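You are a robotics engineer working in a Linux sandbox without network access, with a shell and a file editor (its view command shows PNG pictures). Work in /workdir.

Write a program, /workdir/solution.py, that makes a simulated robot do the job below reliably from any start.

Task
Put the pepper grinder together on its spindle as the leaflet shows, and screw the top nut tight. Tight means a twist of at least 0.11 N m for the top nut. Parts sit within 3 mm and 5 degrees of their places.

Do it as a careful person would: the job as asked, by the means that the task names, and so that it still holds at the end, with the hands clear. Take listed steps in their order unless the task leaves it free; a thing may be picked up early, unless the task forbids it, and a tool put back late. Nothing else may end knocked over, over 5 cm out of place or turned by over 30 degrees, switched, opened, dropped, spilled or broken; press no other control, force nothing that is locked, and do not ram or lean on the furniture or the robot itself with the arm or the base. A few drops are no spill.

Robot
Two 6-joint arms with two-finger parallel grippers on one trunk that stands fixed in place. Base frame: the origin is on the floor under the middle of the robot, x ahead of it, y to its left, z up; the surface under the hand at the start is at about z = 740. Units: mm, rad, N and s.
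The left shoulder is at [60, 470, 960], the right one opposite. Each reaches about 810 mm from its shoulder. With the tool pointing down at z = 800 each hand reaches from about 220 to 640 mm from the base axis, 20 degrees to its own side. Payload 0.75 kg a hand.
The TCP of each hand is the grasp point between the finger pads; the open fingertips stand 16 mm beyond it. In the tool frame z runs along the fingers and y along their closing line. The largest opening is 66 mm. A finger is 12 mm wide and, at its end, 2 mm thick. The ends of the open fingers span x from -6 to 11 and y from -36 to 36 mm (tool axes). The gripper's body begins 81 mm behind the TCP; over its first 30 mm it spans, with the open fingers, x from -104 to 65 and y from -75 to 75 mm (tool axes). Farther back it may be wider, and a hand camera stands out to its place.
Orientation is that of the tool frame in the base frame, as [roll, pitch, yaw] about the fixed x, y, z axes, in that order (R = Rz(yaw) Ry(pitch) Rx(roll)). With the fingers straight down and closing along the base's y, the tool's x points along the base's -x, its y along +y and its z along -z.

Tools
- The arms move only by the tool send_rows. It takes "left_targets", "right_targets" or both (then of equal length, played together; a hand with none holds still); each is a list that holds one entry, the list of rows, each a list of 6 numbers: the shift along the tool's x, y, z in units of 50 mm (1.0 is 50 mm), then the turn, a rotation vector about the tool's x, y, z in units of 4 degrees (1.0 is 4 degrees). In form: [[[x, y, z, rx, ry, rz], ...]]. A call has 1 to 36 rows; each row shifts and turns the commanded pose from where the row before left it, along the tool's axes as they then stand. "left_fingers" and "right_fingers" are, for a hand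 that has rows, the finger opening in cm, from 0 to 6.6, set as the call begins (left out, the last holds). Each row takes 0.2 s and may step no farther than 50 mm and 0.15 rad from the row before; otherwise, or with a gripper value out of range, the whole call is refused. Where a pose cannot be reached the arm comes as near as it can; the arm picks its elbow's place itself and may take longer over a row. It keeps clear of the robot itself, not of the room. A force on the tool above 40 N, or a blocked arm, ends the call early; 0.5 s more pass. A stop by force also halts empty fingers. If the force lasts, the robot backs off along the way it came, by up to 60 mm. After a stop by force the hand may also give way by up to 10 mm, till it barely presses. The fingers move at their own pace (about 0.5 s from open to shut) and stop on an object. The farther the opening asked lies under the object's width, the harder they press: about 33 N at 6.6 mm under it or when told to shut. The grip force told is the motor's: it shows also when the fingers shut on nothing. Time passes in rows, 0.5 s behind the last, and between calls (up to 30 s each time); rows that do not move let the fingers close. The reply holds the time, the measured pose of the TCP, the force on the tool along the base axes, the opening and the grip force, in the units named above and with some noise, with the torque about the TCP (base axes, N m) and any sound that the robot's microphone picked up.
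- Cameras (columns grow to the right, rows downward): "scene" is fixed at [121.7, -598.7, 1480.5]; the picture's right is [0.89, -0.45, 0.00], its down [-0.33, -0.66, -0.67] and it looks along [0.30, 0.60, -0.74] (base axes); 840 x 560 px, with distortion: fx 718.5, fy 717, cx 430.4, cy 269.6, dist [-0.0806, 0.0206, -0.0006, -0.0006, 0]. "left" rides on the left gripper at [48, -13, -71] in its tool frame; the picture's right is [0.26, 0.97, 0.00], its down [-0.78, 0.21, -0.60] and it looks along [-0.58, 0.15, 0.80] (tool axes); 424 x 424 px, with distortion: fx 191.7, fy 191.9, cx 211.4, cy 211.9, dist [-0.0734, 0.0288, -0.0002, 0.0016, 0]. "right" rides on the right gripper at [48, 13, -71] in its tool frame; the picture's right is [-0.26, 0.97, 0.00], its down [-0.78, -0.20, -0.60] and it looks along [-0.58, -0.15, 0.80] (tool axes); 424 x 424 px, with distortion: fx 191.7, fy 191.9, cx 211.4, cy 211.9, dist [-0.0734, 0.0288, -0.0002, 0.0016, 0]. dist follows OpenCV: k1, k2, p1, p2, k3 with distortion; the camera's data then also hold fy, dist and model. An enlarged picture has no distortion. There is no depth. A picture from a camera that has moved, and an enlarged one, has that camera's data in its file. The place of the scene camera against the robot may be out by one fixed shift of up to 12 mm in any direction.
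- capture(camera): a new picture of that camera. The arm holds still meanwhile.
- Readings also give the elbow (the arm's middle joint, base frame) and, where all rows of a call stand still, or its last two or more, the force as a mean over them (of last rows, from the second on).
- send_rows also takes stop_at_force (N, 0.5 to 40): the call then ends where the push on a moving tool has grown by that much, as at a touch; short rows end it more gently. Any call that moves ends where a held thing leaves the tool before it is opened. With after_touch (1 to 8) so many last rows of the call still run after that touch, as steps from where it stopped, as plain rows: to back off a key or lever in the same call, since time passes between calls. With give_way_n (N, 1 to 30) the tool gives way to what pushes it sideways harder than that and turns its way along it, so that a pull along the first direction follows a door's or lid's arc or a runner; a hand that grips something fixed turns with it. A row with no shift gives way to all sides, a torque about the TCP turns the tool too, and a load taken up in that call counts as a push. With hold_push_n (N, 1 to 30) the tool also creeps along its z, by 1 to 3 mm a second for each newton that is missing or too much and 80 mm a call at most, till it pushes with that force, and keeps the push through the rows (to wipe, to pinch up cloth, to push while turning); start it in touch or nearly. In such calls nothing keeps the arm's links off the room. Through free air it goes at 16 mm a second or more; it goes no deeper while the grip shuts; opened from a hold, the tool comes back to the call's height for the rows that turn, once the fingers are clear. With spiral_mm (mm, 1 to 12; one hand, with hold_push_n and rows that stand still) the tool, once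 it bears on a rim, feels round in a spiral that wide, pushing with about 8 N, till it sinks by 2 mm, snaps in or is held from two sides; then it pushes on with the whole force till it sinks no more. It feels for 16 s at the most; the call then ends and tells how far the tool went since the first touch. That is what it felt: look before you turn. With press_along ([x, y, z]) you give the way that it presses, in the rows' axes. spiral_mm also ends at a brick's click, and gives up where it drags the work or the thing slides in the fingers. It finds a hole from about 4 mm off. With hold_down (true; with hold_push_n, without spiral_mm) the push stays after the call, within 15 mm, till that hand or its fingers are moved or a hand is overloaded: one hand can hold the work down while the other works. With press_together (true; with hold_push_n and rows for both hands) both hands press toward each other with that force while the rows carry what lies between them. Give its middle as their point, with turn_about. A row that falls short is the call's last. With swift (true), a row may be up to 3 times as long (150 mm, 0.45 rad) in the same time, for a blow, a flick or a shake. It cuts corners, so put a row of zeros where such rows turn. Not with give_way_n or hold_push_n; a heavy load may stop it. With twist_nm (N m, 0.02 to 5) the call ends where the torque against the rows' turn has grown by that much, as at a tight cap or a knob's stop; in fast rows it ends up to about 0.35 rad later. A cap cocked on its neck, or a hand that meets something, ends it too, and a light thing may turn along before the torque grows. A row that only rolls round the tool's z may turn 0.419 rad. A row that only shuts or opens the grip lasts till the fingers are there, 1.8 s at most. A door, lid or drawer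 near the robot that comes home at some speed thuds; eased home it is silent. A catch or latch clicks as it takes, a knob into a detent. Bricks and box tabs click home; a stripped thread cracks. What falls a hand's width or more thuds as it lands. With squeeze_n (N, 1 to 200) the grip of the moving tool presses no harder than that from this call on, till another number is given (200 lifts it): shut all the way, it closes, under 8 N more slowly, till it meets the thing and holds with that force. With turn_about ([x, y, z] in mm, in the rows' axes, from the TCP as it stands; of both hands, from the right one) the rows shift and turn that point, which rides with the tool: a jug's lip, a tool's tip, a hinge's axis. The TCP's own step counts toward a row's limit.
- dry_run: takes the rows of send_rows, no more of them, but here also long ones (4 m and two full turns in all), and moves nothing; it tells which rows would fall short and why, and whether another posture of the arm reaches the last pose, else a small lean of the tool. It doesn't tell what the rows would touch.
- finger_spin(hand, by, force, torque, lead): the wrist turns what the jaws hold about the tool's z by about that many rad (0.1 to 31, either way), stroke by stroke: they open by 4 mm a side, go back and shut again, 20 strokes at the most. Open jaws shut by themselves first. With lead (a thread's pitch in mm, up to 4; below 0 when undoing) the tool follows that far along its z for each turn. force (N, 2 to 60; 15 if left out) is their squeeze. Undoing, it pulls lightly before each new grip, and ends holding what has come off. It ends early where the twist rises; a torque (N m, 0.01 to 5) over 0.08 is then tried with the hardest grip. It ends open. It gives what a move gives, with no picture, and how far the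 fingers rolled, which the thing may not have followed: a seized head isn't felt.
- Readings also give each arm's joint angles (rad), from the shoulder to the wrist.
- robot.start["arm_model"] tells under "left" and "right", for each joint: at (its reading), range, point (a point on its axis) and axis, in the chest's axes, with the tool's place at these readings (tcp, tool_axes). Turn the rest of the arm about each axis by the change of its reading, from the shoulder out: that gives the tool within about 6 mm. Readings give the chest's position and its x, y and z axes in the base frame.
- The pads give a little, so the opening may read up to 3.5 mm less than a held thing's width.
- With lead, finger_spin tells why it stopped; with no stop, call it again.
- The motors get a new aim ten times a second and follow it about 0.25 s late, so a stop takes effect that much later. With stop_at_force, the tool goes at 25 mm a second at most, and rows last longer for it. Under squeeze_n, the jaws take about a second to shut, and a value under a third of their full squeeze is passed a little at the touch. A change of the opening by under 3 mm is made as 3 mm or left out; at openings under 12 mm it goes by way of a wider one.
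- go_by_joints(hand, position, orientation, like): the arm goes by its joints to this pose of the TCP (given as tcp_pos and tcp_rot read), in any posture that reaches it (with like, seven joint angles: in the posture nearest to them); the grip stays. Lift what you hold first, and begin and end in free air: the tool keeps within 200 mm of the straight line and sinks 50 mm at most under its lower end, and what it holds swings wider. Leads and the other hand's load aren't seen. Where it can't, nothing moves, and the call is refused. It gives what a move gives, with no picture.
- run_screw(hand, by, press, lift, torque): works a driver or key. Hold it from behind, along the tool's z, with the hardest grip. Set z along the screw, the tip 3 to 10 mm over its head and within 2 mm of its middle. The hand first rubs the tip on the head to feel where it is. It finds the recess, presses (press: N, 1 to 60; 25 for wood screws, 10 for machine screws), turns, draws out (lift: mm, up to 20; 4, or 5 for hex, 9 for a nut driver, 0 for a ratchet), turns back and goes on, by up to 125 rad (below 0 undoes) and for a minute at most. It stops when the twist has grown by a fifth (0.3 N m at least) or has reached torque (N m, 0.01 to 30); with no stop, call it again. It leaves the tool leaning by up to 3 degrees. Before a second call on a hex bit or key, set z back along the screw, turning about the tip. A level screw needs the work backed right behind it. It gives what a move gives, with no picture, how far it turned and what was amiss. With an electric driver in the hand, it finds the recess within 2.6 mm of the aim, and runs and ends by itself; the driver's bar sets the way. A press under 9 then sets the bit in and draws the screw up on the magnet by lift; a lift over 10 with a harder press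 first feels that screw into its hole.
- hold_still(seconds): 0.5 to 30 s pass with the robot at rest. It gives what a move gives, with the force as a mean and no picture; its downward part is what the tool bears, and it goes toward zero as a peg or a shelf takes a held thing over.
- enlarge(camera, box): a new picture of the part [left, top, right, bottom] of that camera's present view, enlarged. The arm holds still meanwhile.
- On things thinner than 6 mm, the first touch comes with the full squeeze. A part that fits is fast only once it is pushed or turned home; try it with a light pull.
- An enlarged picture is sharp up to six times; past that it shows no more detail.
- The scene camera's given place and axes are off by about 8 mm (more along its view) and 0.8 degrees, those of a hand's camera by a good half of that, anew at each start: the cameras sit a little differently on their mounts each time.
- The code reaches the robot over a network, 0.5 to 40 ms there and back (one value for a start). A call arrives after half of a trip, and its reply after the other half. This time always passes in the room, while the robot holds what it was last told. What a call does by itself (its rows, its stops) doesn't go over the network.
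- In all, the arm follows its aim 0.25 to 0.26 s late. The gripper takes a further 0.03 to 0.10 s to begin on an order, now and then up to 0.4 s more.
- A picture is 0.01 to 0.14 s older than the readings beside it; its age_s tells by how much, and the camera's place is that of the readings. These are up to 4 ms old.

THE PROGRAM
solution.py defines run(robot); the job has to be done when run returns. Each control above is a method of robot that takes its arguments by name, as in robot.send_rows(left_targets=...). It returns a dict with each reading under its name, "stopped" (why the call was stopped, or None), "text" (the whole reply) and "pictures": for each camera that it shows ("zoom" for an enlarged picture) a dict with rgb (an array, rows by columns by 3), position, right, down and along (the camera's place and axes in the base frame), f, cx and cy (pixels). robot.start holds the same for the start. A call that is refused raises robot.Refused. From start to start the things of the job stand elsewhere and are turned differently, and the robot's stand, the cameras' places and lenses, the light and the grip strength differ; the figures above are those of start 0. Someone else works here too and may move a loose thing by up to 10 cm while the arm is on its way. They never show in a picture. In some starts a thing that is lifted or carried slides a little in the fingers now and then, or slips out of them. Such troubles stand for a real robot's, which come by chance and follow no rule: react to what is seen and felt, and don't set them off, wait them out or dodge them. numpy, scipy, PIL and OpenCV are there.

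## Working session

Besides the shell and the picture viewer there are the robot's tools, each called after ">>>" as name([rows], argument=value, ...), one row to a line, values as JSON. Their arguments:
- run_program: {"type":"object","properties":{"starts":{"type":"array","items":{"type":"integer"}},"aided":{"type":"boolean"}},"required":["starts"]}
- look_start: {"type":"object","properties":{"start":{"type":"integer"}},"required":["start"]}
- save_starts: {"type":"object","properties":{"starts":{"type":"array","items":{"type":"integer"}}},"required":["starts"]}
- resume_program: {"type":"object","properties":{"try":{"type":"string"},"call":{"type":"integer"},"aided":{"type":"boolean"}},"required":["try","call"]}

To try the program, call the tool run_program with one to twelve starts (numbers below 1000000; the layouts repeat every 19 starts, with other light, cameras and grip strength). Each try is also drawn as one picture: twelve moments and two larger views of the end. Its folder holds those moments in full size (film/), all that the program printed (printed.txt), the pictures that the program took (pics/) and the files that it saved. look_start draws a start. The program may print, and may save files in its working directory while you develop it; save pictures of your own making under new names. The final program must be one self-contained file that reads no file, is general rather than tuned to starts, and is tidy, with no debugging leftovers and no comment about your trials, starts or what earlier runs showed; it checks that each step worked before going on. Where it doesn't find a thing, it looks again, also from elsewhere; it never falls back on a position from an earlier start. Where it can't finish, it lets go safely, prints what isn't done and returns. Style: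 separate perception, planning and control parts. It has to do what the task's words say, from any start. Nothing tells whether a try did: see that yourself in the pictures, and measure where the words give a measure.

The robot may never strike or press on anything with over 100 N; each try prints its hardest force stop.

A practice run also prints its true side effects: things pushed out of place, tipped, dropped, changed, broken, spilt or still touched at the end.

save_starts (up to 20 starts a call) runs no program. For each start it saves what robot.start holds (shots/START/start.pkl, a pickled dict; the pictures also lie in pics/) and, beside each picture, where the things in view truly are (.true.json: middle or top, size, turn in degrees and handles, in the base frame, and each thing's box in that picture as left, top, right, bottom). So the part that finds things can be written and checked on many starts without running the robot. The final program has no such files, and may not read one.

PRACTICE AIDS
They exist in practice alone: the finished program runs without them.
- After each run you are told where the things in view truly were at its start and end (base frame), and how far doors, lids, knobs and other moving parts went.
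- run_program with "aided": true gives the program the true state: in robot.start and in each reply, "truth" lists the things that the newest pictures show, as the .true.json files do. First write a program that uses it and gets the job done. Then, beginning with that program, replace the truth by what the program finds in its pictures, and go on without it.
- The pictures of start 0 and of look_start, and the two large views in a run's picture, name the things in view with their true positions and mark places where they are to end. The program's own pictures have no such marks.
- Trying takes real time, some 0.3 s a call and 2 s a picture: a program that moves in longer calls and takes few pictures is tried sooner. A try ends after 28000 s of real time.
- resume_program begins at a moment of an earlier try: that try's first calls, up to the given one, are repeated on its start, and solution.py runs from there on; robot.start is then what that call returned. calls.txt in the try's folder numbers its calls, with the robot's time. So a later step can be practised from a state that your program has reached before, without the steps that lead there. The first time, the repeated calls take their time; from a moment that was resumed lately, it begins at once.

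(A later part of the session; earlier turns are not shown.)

```bash
cd /workdir; wc -l src/*; grep -v "rows" runs/012_start3/out.txt | cut -c1-170 | sed 's/  */ /g' | head -150
```

```text
   84 src/a_head.py
   50 src/a_kin.py
  114 src/b_parts.py
  234 src/c_see.py
  277 src/d_world.py
  264 src/e_plan.py
   90 src/f_arm.py
  255 src/g_task.py
 1368 total
136 survey {'collar': array([484., -3.]), 'foot': array([ 456., -106.]), 'head': array([413., 24.]), 'ring': array([458., 136.]), 'bush': array([351., -20.]), 'guide': 
136 left [ 0.86 0.22 -0.37 -2.19 -1.05 0.81] [0.39 1.98 9.91]
136 right [-1.45 0.11 -0.41 4.01 -0.42 1.03] [-1.46 -3.43 2.88]
139 locate look_at base 0.72 [ 456.16 -106.17 749.69] d [0.07 0. 0.19] tilt 0.1
147 locate measure_hold foot 0.67 [ 450.43 -111.71 834.57] d [ 0.09 0.38 -0.03] tilt 1.1
147 hold [ 2.78 0.34 -0.31] [-9.04 0.15]
147 PICKED foot right tilt 10 yaw 40 grip at [ 2.78 0.34 -0.31] axis [-0.16 0. -0.99] ([445.0, -113.0, 834.0], 2)
150 locate measure_hold foot 0.71 [443.53 -83.95 856.27] d [-0.29 -0.13 0.11] tilt 0.2
150 hold [ 3.21 0.42 -0.49] [-8.84 0.14]
157 locate look_at base 0.71 [444.37 -79.5 749.27] d [ 0.28 -0.61 -0.23] tilt 0.1
160 locate look_at cone 0.76 [ 341.52 -275.16 749.32] d [0.24 0.91 0.32] tilt 0.1
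167 locate measure_hold cone 0.87 [ 341.17 -274.8 778.13] d [0.5 0.07 0.03] tilt 0.5
167 hold [ 0.98 0.38 13.29] [-29.37 -0.23]
167 PICKED cone right tilt 30 yaw -40 grip at [ 0.98 0.38 13.29] axis [-0.49 -0. -0.87] ([336.0, -277.0, 778.0], 1)
170 locate measure_hold cone 0.89 [ 457.29 -105.85 937.23] d [-0.01 0. -0. ] tilt 0.0
170 hold [ 0.98 0.38 13.28] [-29.36 -0.21]
171 locate sight_tip base 0.68 [443.99 -79.99 749.73] d [-0.39 -0.49 0.46] tilt 0.0
172 locate sight_tip tip 0.65 [444.32 -79.29 906.94] d [ 0.34 0.71 -0.06] tilt 0.2
175 locate measure_hold cone 0.88 [444.47 -56.56 936.76] d [-0.04 0.01 0.03] tilt 0.1
175 hold [ 1. 0.39 13.24] [-29.3 -0.2]
176 locate sight_tip base 0.77 [444.01 -79.41 749.48] d [ 0.03 0.6 -0.02] tilt 0.1
177 locate sight_tip tip 0.57 [444.76 -79.04 906.34] d [ 0.77 0.39 -0.66] tilt 0.3
177 TIP [444.91 -79.11 906.22] ([439.0, -81.0, 823.0], 0)
189 ENTER cone True
199 locate check_seat cone 0.75 [443.56 -79.8 767.61] d [-1.35 -0.68 -0.39] tilt 0.2
199 SEAT cone ([438.0, -81.0, 768.0], 0) ([439.0, -81.0, 823.0], 0)
203 locate look_at ring 0.60 [457.87 135.53 748.33] d [ 0.06 -0.56 0.33] tilt 0.3
212 locate measure_hold ring 0.80 [455.34 136.01 770.34] d [ 0.22 0.36 -0.5 ] tilt 0.4
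212 hold [ 1.98 0.22 12.58] [-34.98 -0.47]
212 PICKED ring left tilt 35 yaw -90 grip at [ 1.98 0.22 12.58] axis [-0.57 -0.01 -0.82] ([450.0, 137.0, 770.0], 1)
215 locate measure_hold ring 0.74 [420.07 -92.65 935.9 ] d [ 0. 0.01 -0.02] tilt 0.0
215 hold [ 1.99 0.23 12.59] [-35.01 -0.45]
216 locate sight_tip base 0.79 [445.06 -81.56 748.37] d [ 0.15 -2.45 -1.13] tilt 0.2
217 locate sight_tip tip 0.51 [446.08 -83.04 905.29] d [ 1.03 -1.51 -1.71] tilt 0.1
220 locate measure_hold ring 0.74 [463.86 -68.41 935.12] d [ 0.01 -0.03 -0.01] tilt 0.0
220 hold [ 1.97 0.22 12.61] [-34.99 -0.46]
221 locate sight_tip base 0.76 [445.27 -81.55 748.35] d [ 0.21 -0.01 -1.15] tilt 0.2
222 locate sight_tip tip 0.65 [445.68 -82.62 905.97] d [ 0.43 -1.09 -1.03] tilt 0.1
222 TIP [445.76 -82.84 905.67] ([439.0, -81.0, 823.0], 0)
226 ENTER ring True
236 locate check_seat ring 0.66 [444.35 -82.73 765.69] d [-1.41 0.11 -1.31] tilt 0.4
236 SEAT ring ([438.0, -82.0, 767.0], 0) ([439.0, -81.0, 823.0], 0)
240 locate look_at bush 0.78 [351.18 -19.12 751.25] d [-0.07 1.23 -0.75] tilt 0.2
251 locate measure_hold bush 0.60 [348.24 -21.83 770.53] d [-0.11 0.43 0.45] tilt 1.1
251 hold [3.22 0.45 9.95] [-29.31 0.54]
251 PICKED bush right tilt 30 yaw 10 grip at [3.22 0.45 9.95] axis [-0.49 0.01 -0.87] ([343.0, -24.0, 771.0], 2)
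254 locate measure_hold bush 0.60 [453.69 -57.48 940.25] d [-0.06 -0.01 0.05] tilt 0.0
254 hold [3.25 0.45 9.87] [-29.28 0.56]
255 locate sight_tip base 0.45 [444.08 -79.69 749.54] d [-1.68 3.15 0.04] tilt 0.0
256 locate sight_tip tip 0.61 [444.67 -79.14 906.54] d [ 0.59 0.55 -0.46] tilt 0.3
259 locate measure_hold bush 0.58 [ 449.06 -106.08 928.69] d [-0.01 0.03 -0.02] tilt 0.1
259 hold [3.26 0.47 9.89] [-29.38 0.5 ]
260 locate sight_tip base 0.64 [444.24 -79.73 749.23] d [ 0.15 -0.04 -0.27] tilt 0.0
261 locate sight_tip tip 0.66 [444.58 -78.84 906.4 ] d [ 0.34 0.9 -0.6 ] tilt 0.2
261 TIP [444.33 -79.02 906.8 ] ([439.0, -81.0, 823.0], 0)
267 ENTER bush True
276 locate check_seat bush 0.75 [443.67 -78.97 788.96] d [-0.66 0.05 -0.04] tilt 0.1
276 SEAT bush ([439.0, -80.0, 789.0], 0) ([439.0, -81.0, 823.0], 0)
279 locate look_at barrel 0.74 [338.41 125.28 786.37] d [ 0.68 2.47 -1.13] tilt 0.2
288 locate measure_hold barrel 0.72 [336.89 120.03 795.79] d [-0. 1.49 0.51] tilt 1.8
288 hold [1.2 0.31 2.14] [-28.54 -0.82]
288 PICKED barrel right tilt 30 yaw 60 grip at [1.2 0.31 2.14] axis [-0.48 -0.01 -0.88] ([331.0, 118.0, 797.0], 1)
291 locate measure_hold barrel 0.67 [481.54 -46.28 962.94] d [ 0.08 -0.02 -0.02] tilt 0.1
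291 hold [1.17 0.3 2.17] [-28.49 -0.77]
291 locate sight_tip base 0.00 [444.33 -79.02 749.5 ] d [ 0. -0. -0.] tilt 0.0
292 locate sight_tip tip 0.47 [444.32 -79.38 907.08] d [-0.01 -0.36 0.08] tilt 0.2
295 locate measure_hold barrel 0.65 [460.88 -99.85 963.74] d [-0.06 -0.03 0.04] tilt 0.0
295 hold [1.21 0.28 2.11] [-28.48 -0.77]
296 locate sight_tip base 0.20 [444.37 -80.05 748.61] d [ 0.04 -1.02 -0.89] tilt 0.0
297 locate sight_tip tip 0.54 [443.8 -79.65 907.27] d [-0.53 -0.62 0.27] tilt 0.2
297 TIP [444.32 -79.51 906.42] ([439.0, -81.0, 823.0], 0)
302 ENTER barrel True
312 locate check_seat barrel 0.72 [443.86 -79.58 801.31] d [-0.46 -0.07 -0.19] tilt 0.2
312 SEAT barrel ([438.0, -81.0, 801.0], 0) ([439.0, -81.0, 823.0], 0)
315 locate look_at guide 0.87 [ 347.57 -115.21 747.11] d [ 0.06 0.85 -0.39] tilt 0.1
324 locate measure_hold guide 0.92 [ 345.52 -118.36 770. ] d [0.92 0.32 0.39] tilt 0.4
324 hold [ 1.93 0.34 13.61] [-19.91 0.37]
324 PICKED guide right tilt 20 yaw -0 grip at [ 1.93 0.34 13.61] axis [-0.34 0.01 -0.94] ([340.0, -121.0, 771.0], 1)
327 locate measure_hold guide 0.77 [437.57 -51.48 935.06] d [ 0.01 -0. 0.03] tilt 0.2
327 hold [ 1.93 0.33 13.58] [-19.78 0.47]
328 locate sight_tip base 0.42 [444.41 -79.79 749.52] d [ 0.09 -0.28 0.02] tilt 0.1
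329 locate sight_tip tip 0.60 [444.09 -79.24 907.69] d [-0.32 0.56 0.69] tilt 0.2
332 locate measure_hold guide 0.82 [470.26 -87.53 929.05] d [-0.06 -0.06 0.05] tilt 0.2
332 hold [ 1.98 0.33 13.51] [-19.96 0.47]
333 locate sight_tip base 0.21 [444.33 -79.78 748.76] d [-0.07 0.02 -0.74] tilt 0.1
334 locate sight_tip tip 0.56 [444.36 -79.28 907.29] d [-0.05 0.51 0.29] tilt 0.1
334 TIP [444.4 -79.21 907.22] ([439.0, -81.0, 823.0], 0)
343 ENTER guide True
348 locate check_seat guide 0.78 [444.13 -79.53 849.03] d [-0.27 -0.32 -0.47] tilt 0.1
348 SEAT guide ([439.0, -81.0, 849.0], 0) ([439.0, -81.0, 823.0], 0)
351 locate look_at head 0.70 [413.51 25.27 755.46] d [ 0.25 1.17 -0.54] tilt 0.1
360 locate measure_hold head 0.44 [411.96 22.43 774.98] d [1.01 1.07 1.58] tilt 1.2
360 hold [2. 0.39 8.92] [-19.26 0.34]
360 PICKED head right tilt 20 yaw 30 grip at [2. 0.39 8.92] axis [-0.33 0.01 -0.94] ([406.0, 21.0, 775.0], 1)
363 locate measure_hold head 0.49 [436.65 -49.8 937.46] d [ 0.13 0.06 -0.17] tilt 0.3
363 hold [1.94 0.35 9.12] [-19.56 0.37]
364 locate sight_tip base 0.46 [444.29 -79.68 749.71] d [-0.11 -0.46 0.21] tilt 0.1
365 locate sight_tip tip 0.57 [443.98 -79.08 907.8 ] d [-0.32 0.6 0.8 ] tilt 0.2
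368 locate measure_hold head 0.54 [469.38 -87.37 931.34] d [ 0.06 0.04 -0.15] tilt 0.5
368 hold [1.94 0.35 9.28] [-19.98 0.18]
369 locate sight_tip base 0.27 [444.04 -80.07 749. ] d [-0.26 -0.39 -0.5 ] tilt 0.1
370 locate sight_tip tip 0.60 [444.31 -79.2 906.7 ] d [ 0.02 0.48 -0.3 ] tilt 0.1
370 TIP [444.39 -79.15 906.95] ([439.0, -81.0, 823.0], 0)
382 ENTER head False
385 locate measure_hold head 0.47 [439.09 -53.09 943.98] d [-0.05 -0.04 0.12] tilt 0.3
385 hold [1.94 0.34 9.15] [-19.69 0.33]
386 locate sight_tip base 0.49 [444.36 -79.8 749.7 ] d [-0.03 -0.65 0.2 ] tilt 0.0
387 locate sight_tip tip 0.56 [444.39 -79.26 907.52] d [0.02 0.54 0.52] tilt 0.2
390 locate measure_hold head 0.49 [469.83 -87.62 936.13] d [ 0.04 0.02 -0.12] tilt 0.4
390 hold [1.96 0.33 9.27] [-20.05 0.29]
391 locate sight_tip base 0.28 [444.38 -79.73 749.37] d [ 0.01 0.06 -0.13] tilt 0.1
392 locate sight_tip tip 0.57 [444.65 -79.06 907.08] d [0.28 0.73 0.08] tilt 0.1
392 TIP [444.53 -79.22 907.35] ([439.0, -81.0, 823.0], 0)
401 ENTER head True
407 locate check_seat head 0.56 [444.26 -79.48 873.02] d [-0.27 -0.25 0.02] tilt 0.2
407 SEAT head ([439.0, -81.0, 873.0], 0) ([439.0, -81.0, 823.0], 0)
411 locate look_at collar 0.73 [485.17 -4.36 743.28] d [ 1.26 -1.04 -0.72] tilt 0.3
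420 locate measure_hold collar 0.85 [482.06 -4.98 762.42] d [ 0.4 -0.59 0.01] tilt 0.1
420 hold [ 1.04 0.18 16.29] [-35.17 -0.15]
420 PICKED collar left tilt 35 yaw -70 grip at [ 1.04 0.18 16.29] axis [-0.58 -0. -0.82] ([476.0, -4.0, 763.0], 1)
423 locate measure_hold collar 0.79 [420.34 -92.58 934.24] d [-0.01 0.01 0. ] tilt 0.0
423 hold [ 1.05 0.18 16.28] [-35.14 -0.14]
424 locate sight_tip base 0.05 [443.57 -79.46 748.24] d [-0.96 -0.24 -1.26] tilt 0.0
425 locate sight_tip tip 0.48 [445.73 -82.22 905.96] d [ 1.2 -2.99 -1.04] tilt 0.1
428 locate measure_hold collar 0.81 [463.46 -66.37 933.61] d [-0.06 0.09 0.04] tilt 0.1
428 hold [ 1.11 0.17 16.19] [-35.21 -0.2 ]
428 locate sight_tip base 0.00 [444.53 -79.22 749.5 ] d [ 0. -0. -0.] tilt 0.0
429 locate sight_tip tip 0.53 [445.68 -82.05 906.36] d [ 1.15 -2.83 -0.64] tilt 0.1
429 TIP [445.73 -82.24 906.08] ([439.0, -81.0, 823.0], 0)
440 ENTER collar True
445 locate check_seat collar 0.72 [445.91 -82.97 890.77] d [ 0.18 -0.73 -2.23] tilt 0.3
445 SEAT collar ([439.0, -81.0, 893.0], 0) ([439.0, -81.0, 823.0], 0)
449 locate look_at nut 0.51 [ 433.11 -313.9 751.17] d [0.19 0.94 1.17] tilt 0.1
461 locate measure_hold nut 0.56 [ 427.87 -315.85 774.04] d [ 0.11 0.45 -1.31] tilt 0.7
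461 hold [ 1.87 0.36 13.92] [0.17 0.61]
461 PICKED nut right tilt 0 yaw 20 grip at [ 1.87 0.36 13.92] axis [ 0. 0.01 -1. ] ([423.0, -317.0, 774.0], 1)
464 locate measure_hold nut 0.81 [439.37 -55.68 939.96] d [-0.22 -0.21 0.88] tilt 0.8
464 hold [ 2.18 0.38 13.03] [ 0.24 -0.2 ]
465 locate sight_tip base 0.34 [444.9 -79.49 748.45] d [-0.83 2.75 -1.05] tilt 0.0
466 locate sight_tip tip 0.61 [444.59 -78.94 908.53] d [-0.3 0.56 1.53] tilt 0.0
469 locate measure_hold nut 0.72 [469.99 -91.64 925.64] d [ 0.1 0.05 -0.26] tilt 0.3
469 hold [ 2.07 0.35 13.29] [-0.01 -0.16]
470 locate sight_tip base 0.11 [444.71 -76.7 748.88] d [-0.19 2.79 -0.62] tilt 0.0
471 locate sight_tip tip 0.47 [444.71 -79.06 907.18] d [-0.18 0.43 0.18] tilt 0.1
471 TIP [444.8 -79.07 907.61] ([439.0, -81.0, 823.0], 0)
471 PRINT Not done: nut
```

View /workdir/runs/012_start3/film.png

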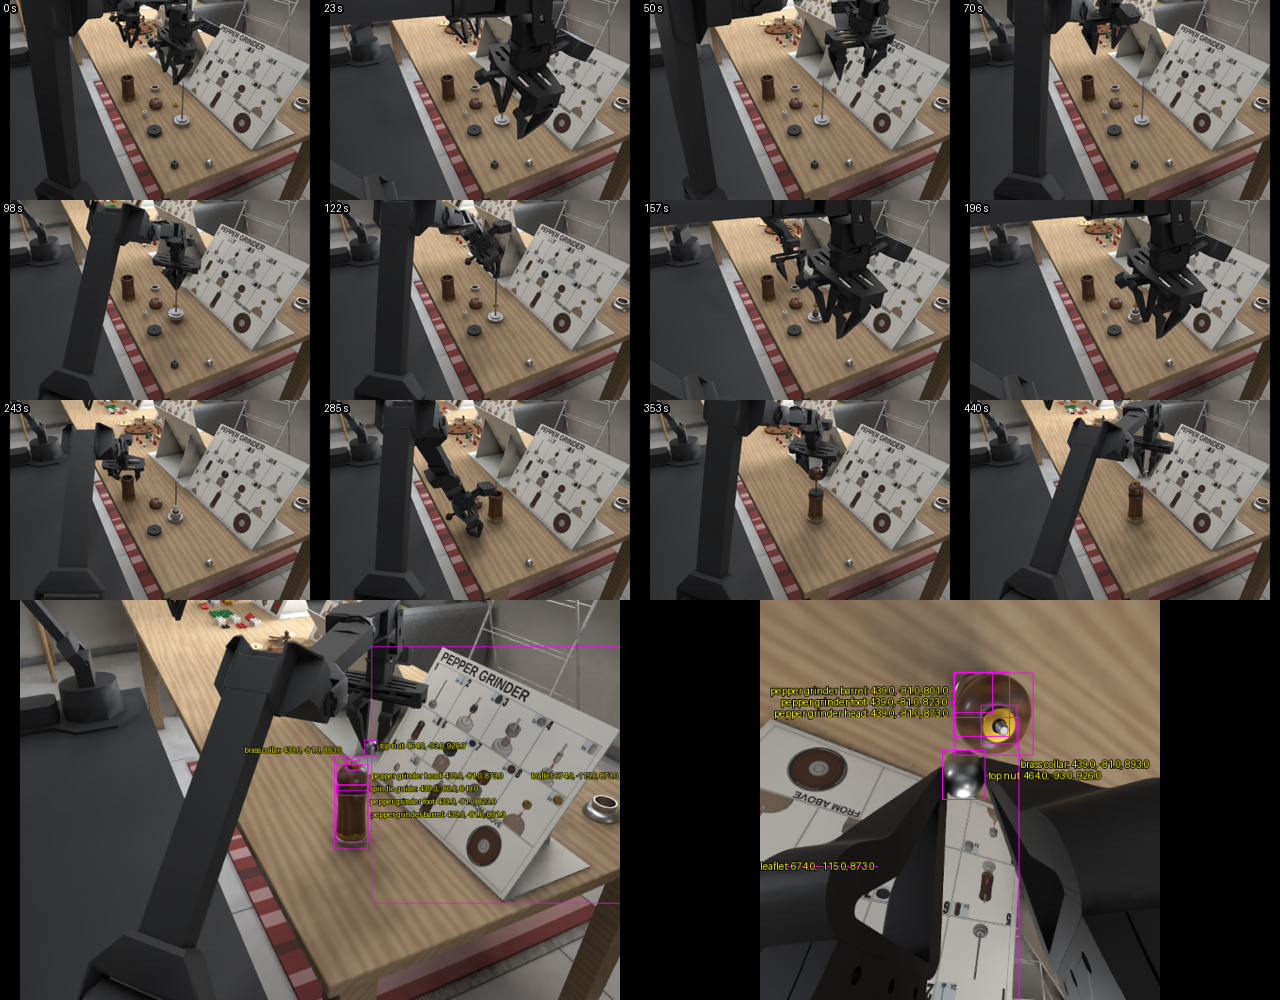

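```bash
cd /workdir && ls && ls src dev runs && cat src/a_head.py src/a_kin.py src/b_parts.py
```

```text
dev
pics
runs
shots
solution.py
src
start0
view
dev:
arm.py
armfit.py
base.py
col.py
dbg.py
dims.py
e1.py
e2.py
e3.py
e4.py
e5.py
e6.py
e7.py
e8.py
fing0.py
fing1.py
hyst.py
kin.py
label.py
layouts.pkl
layouts.py
lib.py
mk.sh
mounts.pkl
pnp.py
pnp0.pkl
pnp15.pkl
pnp3.pkl
pnp6.pkl
prof.py
prof2.py
rect.py
replay.py
sheet.py
step.py
t_ba.py
t_det.py
t_ext.py
t_plan.py
t_search.py
t_survey.py
vis.py

runs:
002_start13
003_start0
004_start18
005_start0
005_start15
005_start3
005_start6
006_start3
007_start3
008_start3
009_start3
009_start6
010_start0
010_start1
010_start2
010_start3
010_start4
010_start5
010_start6
010_start7
010_start8
010_start9
011_start10
011_start11
011_start12
011_start14
011_start16
011_start17
012_start11
012_start3

src:
a_head.py
a_kin.py
b_parts.py
c_see.py
d_world.py
e_plan.py
f_arm.py
g_task.py
"""Put the pepper grinder together on its spindle and screw the top nut tight.

Units are mm, rad, N and s. A pose is a 4 x 4 matrix; unless said otherwise it is in the base frame.
"""
import copy
import itertools
from collections import namedtuple

import cv2
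import numpy as np
from scipy.optimize import least_squares
from scipy.spatial.transform import Rotation

SIDES = {"left": 1.0, "right": -1.0}
UP = np.array([0.0, 0.0, 1.0])


class Failure(Exception):
    """A step of the job could not be done."""


# ======================================================================================
# Geometry
# ======================================================================================

def unit(v):
    v = np.asarray(v, float)
    return v / np.maximum(np.linalg.norm(v, axis=-1, keepdims=True), 1e-12)


def turn(vector):
    return Rotation.from_rotvec(vector).as_matrix()


def turn_vector(matrix):
    return Rotation.from_matrix(matrix).as_rotvec()


def angle_between(a, b):
    return np.arctan2(np.linalg.norm(np.cross(a, b), axis=-1), (a * b).sum(-1))


def turn_onto(a, b):
    """The smallest rotation that takes the direction a to b."""
    return turn(unit(np.cross(a, b)) * angle_between(a, b))


def pose(rotation=np.eye(3), position=np.zeros(3)):
    rotation, position = np.asarray(rotation, float), np.asarray(position, float)
    out = np.zeros(np.broadcast_shapes(rotation.shape[:-2], position.shape[:-1]) + (4, 4))
    out[..., :3, :3], out[..., :3, 3], out[..., 3, 3] = rotation, position, 1.0
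    return out


def inverse(frame):
    back = np.swapaxes(frame[..., :3, :3], -1, -2)
    return pose(back, -(back @ frame[..., :3, 3:])[..., 0])


def transform(frame, points):
    return points @ frame[:3, :3].T + frame[:3, 3]


def shifted(frame, shift):
    return pose(frame[..., :3, :3], frame[..., :3, 3] + shift)


def between(start, end, shares):
    """Poses on the straight way from start to end."""
    shares = np.asarray(shares, float)[:, None]
    spin = turn_vector(start[:3, :3].T @ end[:3, :3])
    return pose(start[:3, :3] @ turn(shares * spin), start[:3, 3] + shares * (end[:3, 3] - start[:3, 3]))


def hand_turn(yaw, tilt):
    """Fingers down, closing level, leaning out by tilt toward the heading yaw."""
    yaw, tilt = np.broadcast_arrays(np.asarray(yaw, float), np.asarray(tilt, float))
    angles = np.stack([np.pi - tilt, yaw], -1)
    return Rotation.from_euler("yz", angles.reshape(-1, 2)).as_matrix().reshape(yaw.shape + (3, 3))



def reported_pose(reply, side):
    return pose(Rotation.from_euler("xyz", reply[side + "_tcp_rot"]).as_matrix(), reply[side + "_tcp_pos"])

class Kinematics:
    """One arm: waist, shoulder, elbow and a wrist whose three axes meet."""

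    def __init__(self, model, chest):
        joints = [j for j, axis in enumerate(model["axis"]) if np.any(axis)]
        points = np.array(model["point"])[joints] + chest
        tool = pose(np.array(model["tool_axes"]).T, np.array(model["tcp"]) + chest)
        self.shoulder = points[1]
        self.upper, self.fore, self.hand = np.linalg.norm(np.diff([*points[[1, 2, 4]], tool[:3, 3]], axis=0), axis=1)
        sense = np.where([1, 0, 0, 1, 0, 1], np.sign(model["axis"][0][2]), 1.0)[:, None]
        travel = (np.array(model["range"]) - np.array(model["at"])[:, None])[joints]
        self.limits = np.sort(self.angles(tool)[:, None] + sense * travel)

    def wrist(self, tool):
        return tool[..., :3, 3] - self.hand * tool[..., :3, 2]

    def angles(self, tool):
        """Joint angles, elbow up, for one or many poses of the tool."""
        reach = self.wrist(tool) - self.shoulder
        length = np.linalg.norm(reach, axis=-1)
        waist = np.arctan2(reach[..., 1], reach[..., 0])
        dip = -np.arcsin(reach[..., 2] / length)
        upper, fore = (np.arccos(np.clip((a * a + length ** 2 - b * b) / (2 * a * length), -1, 1))
                       for a, b in ((self.upper, self.fore), (self.fore, self.upper)))
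        level = np.stack([-np.sin(waist), np.cos(waist), 0 * waist], -1)
        slope = dip + fore
        forearm = np.stack([np.cos(waist) * np.cos(slope), np.sin(waist) * np.cos(slope), -np.sin(slope)], -1)
        closing, along = tool[..., :3, 1], tool[..., :3, 2]
        hinge = unit(np.cross(forearm, along))
        twist, roll = (np.arctan2((np.cross(a, b) * axis).sum(-1), (a * b).sum(-1))
                       for a, b, axis in ((level, hinge, forearm), (hinge, closing, along)))
        return np.stack([waist, dip - upper, upper + fore, twist, angle_between(forearm, along), roll], -1)

    def links(self, angles):
        """The elbow's place and the tool's pose at these joint angles."""
        frame, places = np.eye(3), [self.shoulder]
        for joint, (axis, length) in enumerate(zip((2, 1, 1, 0, 1, 0), (0, self.upper, self.fore, 0, self.hand, 0))):
            cos, sin = np.cos(angles[..., joint]), np.sin(angles[..., joint])
            step = np.zeros(cos.shape + (3, 3))
            i, j = (axis + 1) % 3, (axis + 2) % 3
            step[..., axis, axis], step[..., i, i], step[..., j, j] = 1, cos, cos
            step[..., j, i], step[..., i, j] = sin, -sin
            frame = frame @ step
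            places.append(places[-1] + length * frame[..., 0])
        return places[2], pose(frame[..., ::-1] * [-1, 1, 1], places[-1])

    def tool(self, angles):
        return self.links(angles)[1]


# ======================================================================================
# The parts
# ======================================================================================

class Solid:
    """A turned shape. Its profile lists (radius, height, how well the edge shows) from the
    bottom up the outside, over the top and down the bore."""

    CELLS_PER_MM = 10

    def __init__(self, profile):
        self.r, self.z, self.crease = np.array(profile, float).T
        steps = np.diff([self.r, self.z]).T
        self.normals, self.lengths = unit(steps[:, ::-1] * [1, -1]), np.linalg.norm(steps, axis=1)
        self.radius, self.height = self.r.max(), self.z.max()
        corners = np.round(np.c_[self.r, self.z] * self.CELLS_PER_MM).astype(np.int32)
        section = cv2.fillPoly(np.zeros(corners.max(0)[::-1] + 3, np.uint8), [corners], 1)
        self.section = cv2.erode(section, np.ones((5, 5), np.uint8)).astype(bool)
        self.section[0] = False

    def hides(self, points, eye):
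        """Which points the solid hides from the eye, both in its own frame."""
        rays = unit(eye - points)
        span = np.hypot(self.height, 2 * self.radius)
        nearest = (([0, 0, self.height / 2] - points) * rays).sum(1)
        first = np.maximum(nearest - span / 2, 0.6)
        last = np.maximum(np.minimum(nearest + span / 2, np.linalg.norm(eye - points, axis=1)), first)
        depths = first[:, None] + (last - first)[:, None] * np.linspace(0, 1, 60) ** 1.3
        probes = (points[:, None] + rays[:, None] * depths[..., None]) * self.CELLS_PER_MM
        rows = np.clip(np.round(probes[..., 2]), 0, self.section.shape[0] - 1).astype(int)
        columns = np.minimum(np.round(np.hypot(probes[..., 0], probes[..., 1])), self.section.shape[1] - 1)
        return self.section[rows, columns.astype(int)].any(1)

    def edges(self, eye, gap):
        """Points about gap apart on the edges that the eye sees, with their tangents and weights."""
        out, heading = np.hypot(eye[0], eye[1]), np.arctan2(eye[1], eye[0])
        rows = []
        for i in np.flatnonzero(self.r[1:-1] > 0.5) + 1:
            r, z = self.r[i], self.z[i]
            count = int(np.clip(2 * np.pi * r / gap, 10, 120))
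            angle = (np.arange(count) + 0.5) * 2 * np.pi / count
            below, above = self.normals[i - 1:i + 1] @ [out * np.cos(angle) - r, np.full(count, eye[2] - z)] > 0
            weight = np.where(below & above, self.crease[i], below ^ above)
            cos, sin = np.cos(angle), np.sin(angle)
            rows.append(np.c_[r * cos, r * sin, np.full(count, z), -sin, cos, np.zeros(count), weight])
        for i in np.flatnonzero(self.normals[:, 0] > 0.05):
            across, along = self.normals[i]
            cos = (self.r[i] - along * (eye[2] - self.z[i]) / across) / max(out, 1e-6)
            count = int(min(round(self.lengths[i] * out / np.hypot(out, eye[2] - self.z[i]) / gap), 40))
            if abs(cos) < 1 and count:
                share = (np.arange(count) + 0.5) / count
                r, z = (v[i] + share * (v[i + 1] - v[i]) for v in (self.r, self.z))
                for sin in np.sqrt(1 - cos * cos) * np.array([1, -1]):
                    rows.append(np.c_[r * cos, r * sin, z, np.tile([-along * cos, -along * sin, across, 1], (count, 1))])
        rows = np.vstack(rows)
        rows = rows[rows[:, 6] > 0]
        rows = rows[~self.hides(rows[:, :3], np.array([out, 0, eye[2]]))]
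        spin = turn(heading * UP).T
        return rows[:, :3] @ spin, rows[:, 3:6] @ spin, rows[:, 6]

    def shell(self, top=np.inf, count=20):
        """Points round the outside, up to the height top."""
        keep = self.z <= top
        angle = np.arange(count)[:, None] * 2 * np.pi / count
        r, z = self.r[keep], self.z[keep]
        return np.stack([r * np.cos(angle), r * np.sin(angle), z + 0 * angle], -1).reshape(-1, 3)


FOOT_BASE = [(0, 0, 0), (27.7, 0, 0.3), (28.9, 1.1, 0.3), (28.9, 12, 0.7), (26.95, 14, 1), (18.9, 14, 0.7),
             (18.95, 17.5, 0.7), (17.5, 19, 1), (3, 19, 0)]
SPINDLE = [(3, 154, 0), (3, 165, 0.3), (1.8, 167, 1), (0, 167, 0)]
SOLIDS = {name: Solid(profile) for name, profile in {
    "foot": FOOT_BASE + SPINDLE,
    "cone": [(3.47, 0, 0), (11.12, 0, 1), (11.14, 9, 0), (7.78, 18, 0.7), (3.47, 18, 1), (3.47, 0, 0)],
    "ring": [(12.4, 0, 0), (17.7, 0, 0.3), (18.3, 0.5, 0.3), (18.2, 15, 0.3), (17.77, 16, 1), (12.67, 16, 1),
             (12.4, 15, 0.3), (12.4, 0, 0)],
    "bush": [(3.47, 0, 0), (6.4, 0, 0.3), (7.48, 1.2, 0.3), (7.48, 24, 1), (3.47, 24, 1), (3.47, 0, 0)],
    "barrel": [(20.3, 0, 0), (25.76, 0, 0.3), (27.2, 3.35, 1), (27.2, 11.6, 1), (26, 14.5, 0), (26.3, 17.6, 0),
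               (24.1, 44.5, 0), (23.7, 60, 0), (24.36, 77.6, 0), (25.93, 89.8, 0), (26, 92.7, 0), (24.9, 95, 0.5),
               (20.3, 95, 1), (20.3, 0, 0)],
    "guide": [(3.47, 0, 0), (17.2, 0, 0), (19.6, 2.3, 0), (19.6, 7, 0), (24.42, 7, 1), (24.42, 15, 0.5),
              (3.47, 15, 1), (3.47, 0, 0)],
    "head": [(3.47, 0, 0), (22.7, 0, 0), (25.45, 2.9, 0), (25.85, 8.4, 0), (25.9, 14, 0), (25.5, 18, 0),
             (22.2, 24.7, 0), (19.2, 27.5, 0), (14, 30.3, 0), (9, 32, 0), (3.47, 32, 1), (3.47, 0, 0)],
    "collar": [(3.84, 0, 0), (9.4, 0, 0.3), (9.95, 0.5, 0.3), (9.95, 7.3, 0.3), (9.4, 8, 1), (4.1, 8, 1),
               (3.84, 7, 0.3), (3.84, 0, 0)],
    "nut": [(0, 0, 0), (9.25, 0, 0.3), (10.4, 0.9, 0.3), (10.4, 12.4, 0), (9.6, 15.15, 0), (8.9, 16.8, 0),
            (6.2, 18.95, 0), (4, 20, 0), (0, 20, 0)],
}.items()}
BARE_FOOT = Solid(FOOT_BASE + [(0, 19, 0)])

SPINDLE_END = Solid([(3, 140, 0)] + SPINDLE)
SPINDLE_ROD = Solid([(0, 19, 0), (3, 19, 0)] + SPINDLE)
SPINDLE_TOP = SOLIDS["foot"].height
TABLE_Z = 740.0
LEAFLET_TOP = 1010.0

WOOD, SHADE, DARK, PALE, BROWN, BRASS = range(6)

# seat: height of the part's bottom over the table when it is fitted. grip: height on the part at which
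# it is held. pad: how far beyond the TCP that point lies. lean: the hand's best tilt for it, in degrees.
Part = namedtuple("Part", "title colours seat grip pad lean")
PARTS = {
    "foot": Part("foot", [PALE, DARK], 0, 125, 0, 20),
    "cone": Part("cone burr", [DARK, SHADE, PALE], 19, 7, 14.5, 30),
    "ring": Part("ring burr", [PALE, SHADE, DARK], 19, 9, 13, 35),
    "bush": Part("spindle bush", [PALE, SHADE], 37, 14, 10, 30),
    "barrel": Part("barrel", [BROWN], 14, 82, 3, 20),
    "guide": Part("spindle guide", [DARK], 102, 11.5, 14, 20),
    "head": Part("head", [BROWN], 117, 13, 10, 20),
    "collar": Part("brass collar", [BRASS], 149, 5.5, 15.5, 20),
    "nut": Part("top nut", [PALE, SHADE], 157, 8, 13, 0),
}
```

```bash
cd /workdir && cat src/c_see.py
```

```text
# ======================================================================================
# Perception: pictures, and shapes fitted to their edges
# ======================================================================================

class Picture:
    """One picture of a hand's camera. Points are given in the camera's frame."""

    def __init__(self, data):
        self.rgb = np.asarray(data["rgb"], np.float32)
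        self.size = np.array(self.rgb.shape[1::-1])
        self.focal = np.array([data["f"], data.get("fy", data["f"])])
        self.centre = np.array([data["cx"], data["cy"]])
        self.dist = np.array(data.get("dist", np.zeros(5)), float)
        axes = np.transpose([data["right"], data["down"], data["along"]])
        self.reported = pose(Rotation.from_matrix(axes).as_matrix(), data["position"])
        self.fields = {}

    def project(self, points):
        x, y = np.moveaxis(points[..., :2] / np.maximum(points[..., 2:], 1e-3), -1, 0)
        k1, k2, p1, p2 = self.dist[:4]
        square = np.minimum(x * x + y * y, 4.0)
        gain = 1 + k1 * square + k2 * square ** 2 + 2 * (p1 * y + p2 * x)
        return np.stack([x * gain + p2 * square, y * gain + p1 * square], -1) * self.focal + self.centre

    def rays(self, pixels):
        flat = np.asarray((pixels - self.centre) / self.focal, float).reshape(-1, 1, 2)
        flat = cv2.undistortPoints(flat, np.eye(3), self.dist).reshape(np.shape(pixels))
        return unit(np.concatenate([flat, np.ones(flat.shape[:-1] + (1,))], -1))

    def follow(self, points, tangents):
        """For points on edges: their pixels, the edges' normals, and how far each mm moves them along these."""
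        pixels = self.project(points)
        normals = unit(self.project(points + 0.05 * tangents) - pixels)[:, ::-1] * [1, -1]
        slopes = (self.project(points[:, None] + 0.01 * np.eye(3)) - pixels[:, None]) @ normals[..., None] / 0.01
        return pixels, normals, slopes[..., 0]

    def shows(self, pixels, border=2):
        return ((pixels >= border) & (pixels <= self.size - 1 - border)).all(-1)

    def at(self, image, pixels):
        column, row = np.moveaxis(np.clip(np.round(pixels), 0, self.size - 1).astype(int), -1, 0)
        return image[row, column]

    def edge_field(self, blur):
        """Strength (0 to 1) and doubled angle of the colour gradient, as complex numbers."""
        if blur not in self.fields:
            smooth = np.log(cv2.GaussianBlur(self.rgb, (0, 0), blur) + 25)
            slope = (np.gradient(smooth, axis=1) + 1j * np.gradient(smooth, axis=0)) * np.hypot(blur, 1)
            self.fields[blur] = (slope ** 2).sum(-1) / ((np.abs(slope) ** 2).sum(-1) + EDGE_FLOOR ** 2)
        return self.fields[blur]

    def edges_across(self, pixels, normals, reach, blur):
        """Offsets and strengths (0 to 1) of the clearest edges along each normal."""
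        smooth, step = cv2.GaussianBlur(self.rgb, (0, 0), blur), max(0.5, blur / 2)
        offsets = np.arange(-np.ceil(reach / step) - 2, np.ceil(reach / step) + 3) * step
        line = pixels[:, None] + offsets[:, None] * normals[:, None]
        aside = normals[:, None, ::-1] * [2 * blur, -2 * blur]
        colour = np.mean([cv2.remap(smooth, np.float32(line + k * aside), None, cv2.INTER_CUBIC,
                                    borderMode=cv2.BORDER_REPLICATE) for k in (-1, 0, 1)], 0)
        slope = np.linalg.norm(colour[:, 2:] - colour[:, :-2], axis=2) / (2 * step) * np.hypot(blur, 1)
        before, here, after = slope[:, :-2], slope[:, 1:-1], slope[:, 2:]
        found = offsets[2:-2] + step * np.clip((before - after) / np.minimum(2 * (before - 2 * here + after), -1e-9), -0.5, 0.5)
        contrast = (here / (colour[:, 2:-2].mean(2) + 25)) ** 2
        strength = np.where((here > before) & (here >= after), contrast / (contrast + EDGE_FLOOR ** 2), 0)
        best = np.argsort(-strength, axis=1)[:, :5]
        return np.take_along_axis(found, best, 1), np.take_along_axis(strength, best, 1)


EDGE_FLOOR = 0.04
Outline = namedtuple("Outline", "points pixels normals slopes weights share")
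Fit = namedtuple("Fit", "place score")


def outline(picture, solid, place, hidden):
    """The edges that the picture would show of the solid at this place, and their share of all."""
    scale = np.linalg.norm(place[:3, 3] + place[:3, 2] * solid.height / 2) / picture.focal[0]
    points, tangents, weights = solid.edges(inverse(place)[:3, 3], max(2 * scale, solid.radius / 12))
    points = transform(place, points)
    pixels, normals, slopes = picture.follow(points, tangents @ place[:3, :3].T)
    keep = picture.shows(pixels) & (points[:, 2] > 10) & ~hidden(points)
    return Outline(*(column[keep] for column in (points, pixels, normals, slopes, weights)), np.average(keep, weights=weights))


def slide(picture, solid, place, hidden, reach, scales=(1.0,)):
    """Move the place across the view by up to reach, and along it by the scales, to where its edges fit best."""
    seen = outline(picture, solid, place, hidden)
    if len(seen.points) < 8:
        return place
    middle = seen.points.mean(0)
    pixel = picture.project(middle)
    span = reach * picture.focal[0] / np.linalg.norm(middle)
    step = max(1, int(span / 14))
    steps = np.arange(-np.ceil(span / step), np.ceil(span / step) + 1) * step
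    shifts = np.stack(np.meshgrid(steps, steps), -1).reshape(-1, 2)
    wanted = seen.weights * (seen.normals @ [1, -1j]) ** 2 / seen.weights.sum()
    field = picture.edge_field(0.7 * step)
    scores = np.array([(picture.at(field, pixel + (seen.pixels - pixel) / scale + shifts[:, None]) @ wanted).real
                       for scale in scales]) - 0.05 * (shifts ** 2).sum(1) / span ** 2
    scale, shift = np.unravel_index(scores.argmax(), scores.shape)
    return shifted(place, picture.rays(pixel + shifts[shift]) * np.linalg.norm(middle) * scales[scale] - middle)


def refine(pictures, solid, place, hidden, depth, tilt):
    """Settle the solid on the edges. depth and tilt tell how far these may be out."""
    pivot = np.array([0, 0, solid.height / 2])
    sight = unit(transform(place, pivot))
    along = np.outer(sight, sight)
    prior = np.zeros((6, 6))
    prior[:3, :3], prior[3:, 3:] = along / depth ** 2 + (np.eye(3) - along) / 20 ** 2, np.eye(3) / tilt ** 2
    moved, score = np.zeros(6), 0.0
    for widths in ((2.0, 1.4, 1.0), (1.0, 0.7, 0.5)):
        middle, rows, shares = transform(place, pivot), [], []
        for picture in pictures:
            seen = outline(picture, solid, place, hidden)
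            if len(seen.points) < 8:
                continue
            coarse = max(1.0, 0.25 * picture.focal[0] / np.linalg.norm(middle) * widths[0] / 2)
            offsets, strengths = picture.edges_across(seen.pixels, seen.normals, 3 * widths[0] * coarse, 0.6 * coarse)
            slopes = np.c_[seen.slopes, np.cross(seen.points - middle, seen.slopes)]
            rows.append((slopes / coarse, offsets / coarse, strengths, seen.weights))
            shares.append(seen.share)
        if not rows:
            return Fit(place, 0.0)
        slopes, offsets, strengths, weights = (np.concatenate(column) for column in zip(*rows))
        step = np.zeros(6)
        for width in np.repeat(widths, 3):
            misses = offsets - (slopes @ step)[:, None]
            match = strengths * np.exp(-0.5 * (misses / width) ** 2)
            total = match.sum(1) + 1e-9
            pull = 0.25 * weights * total / (total + 0.25) * np.sqrt(strengths.max(1)) / width ** 2
            information = (slopes.T * pull) @ slopes + prior
            step += np.linalg.solve(information, slopes.T @ (pull * (match * misses).sum(1) / total) - prior @ (moved + step))
        score = np.average(match.max(1), weights=weights) * min(1.0, sum(shares) / 0.35)
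        rotation = turn(step[3:]) @ place[:3, :3]
        place, moved = pose(rotation, middle + step[:3] - rotation @ pivot), moved + step
    return Fit(place, score)


# ======================================================================================
# Perception: finding parts on the table by their colours
# ======================================================================================

def colour_classes(picture):
    """Each pixel's class, judged against the wood of the table."""
    red, green, blue = np.moveaxis(np.log(cv2.GaussianBlur(picture.rgb, (0, 0), 0.6) + 12), -1, 0)
    warm, hue, light = red - blue, red - green - 0.43 * (red - blue), (red + green + blue) / 3
    wood = (warm > 0.25) & (warm < 0.55) & (np.abs(hue) < 0.07) & (light > 4.45)
    if wood.mean() < 0.01:
        return np.full(warm.shape, DARK)
    warm, hue, light = (feature - np.median(feature[wood]) for feature in (warm, hue, light))
    return np.select([(hue < -0.06) & (warm > 0), (hue > 0.03) & (warm > -0.25) & (light < -0.2),
                      (warm < -0.13) & (light < -0.35), warm < -0.13, light < -0.25],
                     [BRASS, BROWN, DARK, PALE, SHADE], WOOD)


def colour_matches(picture, classes, camera, solid, colours, rotation, hidden, count):
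    """The places on the table where the solid, so turned, best fits a patch of its colours."""
    patch = np.isin(classes, colours)
    stride = 1 if solid.radius < 9 else 2
    pixels = np.argwhere(patch[::stride, ::stride])[:, ::-1] * stride
    if not len(pixels):
        return []
    sights = picture.rays(pixels)
    rays = sights @ camera[:3, :3].T
    axis, lying = rotation[:, 2], abs(rotation[2, 2]) < 0.5
    ranges = (TABLE_Z + (solid.radius if lying else solid.height / 2) - camera[2, 3]) / np.minimum(rays[:, 2], -1e-3)
    middles = camera[:3, 3] + rays * ranges[:, None]
    keep = (rays[:, 2] < -0.3) & within_work_area(middles) & ~hidden(sights * ranges[:, None])
    rays, ranges, middles = rays[keep], ranges[keep], middles[keep]
    across = unit(np.cross(rays, axis + 1e-6))[:, None]
    angle = np.arange(12)[:, None] * np.pi / 6
    outward = across * np.cos(angle) + np.cross(across, rays[:, None]) * np.sin(angle)
    rise = outward @ axis
    radial = outward - rise[..., None] * axis
    heights = solid.z - solid.height / 2
    corner = (np.linalg.norm(radial, axis=-1)[..., None] * solid.r + rise[..., None] * heights).argmax(-1)
    rim = unit(radial) * solid.r[corner][..., None] + axis * heights[corner][..., None]
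    margin = outward * (2.0 * ranges / picture.focal[0])[:, None, None]
    inner, outer, core = (picture.project(transform(inverse(camera), middles[:, None] + offset))
                          for offset in (0.72 * rim, 1.15 * rim + margin, 0.35 * rim))
    filled = 0.7 * picture.at(patch, inner).mean(1) + 0.3 * picture.at(patch, core).mean(1)
    around = picture.at(classes, outer)
    free = (0.5 * ~np.isin(around, np.setdiff1d(colours, SHADE)) + 0.5 * (around <= SHADE)).mean(1)
    scores = filled * free ** 2 * picture.shows(inner).all(1)
    found = []
    while len(found) < count and scores.max(initial=0) > 0.25:
        best = scores.argmax()
        found.append((scores[best], pose(rotation, middles[best] - axis * solid.height / 2)))
        scores[np.linalg.norm(middles - middles[best], axis=1) < 1.5 * solid.radius + 5] = 0
    return found


def within_work_area(points):
    return (points[..., 0] > 150) & (points[..., 0] < 720) & (np.abs(points[..., 1]) < 540)


# ======================================================================================
# Perception: the fingers in the picture
# ======================================================================================

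FINGER_OUTLINE = np.array([(20.0, 28.3, -44.6), (7.2, 1.2, 18.8), (-3.0, 0.8, 17.7), (-29.2, 7.8, -56.4)])


def finger_corners(mount, opening):
    """The corners of both fingers' outlines in the camera's frame."""
    return np.array([transform(inverse(mount), (FINGER_OUTLINE + [0, opening / 2, 0]) * [1, side, 1]) for side in (-1, 1)])


def finger_shadow(mount, opening, margin):
    """A test for the points, in the camera's frame, that lie in line with a finger or within margin of it."""
    corners = finger_corners(mount, opening)
    normals = unit(np.cross(corners[:, :-1], corners[:, 1:]))
    normals *= np.sign(normals @ corners.mean(1)[..., None])
    return lambda points: (unit(points) @ normals.transpose(0, 2, 1) > -margin).all(-1).any(0)


def find_tcp(pictures, mount, opening):
    """Where the fingers' outlines put the TCP in the camera's frame. The changing background averages out."""
    picture = copy.copy(pictures[0])
    picture.rgb = np.mean([each.rgb for each in pictures], 0)
    corners = finger_corners(mount, opening)
    spans = np.array([(0.5, 0.97), (0.25, 0.75), (0.03, 0.5)])
    shares = np.linspace(*spans.T, 10)[:, None, :, None]
    points = (corners[:, :-1] + shares * np.diff(corners, axis=1)).reshape(-1, 3)
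    tangents = np.tile(unit(np.diff(corners, axis=1)).reshape(-1, 3), (10, 1))
    shift = np.zeros(3)
    for width in (5, 4, 3, 2, 1.5, 1, 0.7, 0.7):
        pixels, normals, slopes = picture.follow(points + shift, tangents)
        offsets, strengths = picture.edges_across(pixels, normals, 3 * width, 0.6)
        match = strengths ** 4 * np.exp(-0.5 * (offsets / width) ** 2)
        shift += np.linalg.solve((slopes.T * match.sum(1)) @ slopes + 0.1 * np.eye(3), slopes.T @ (match * offsets).sum(1))
    return inverse(mount)[:3, 3] + shift
```

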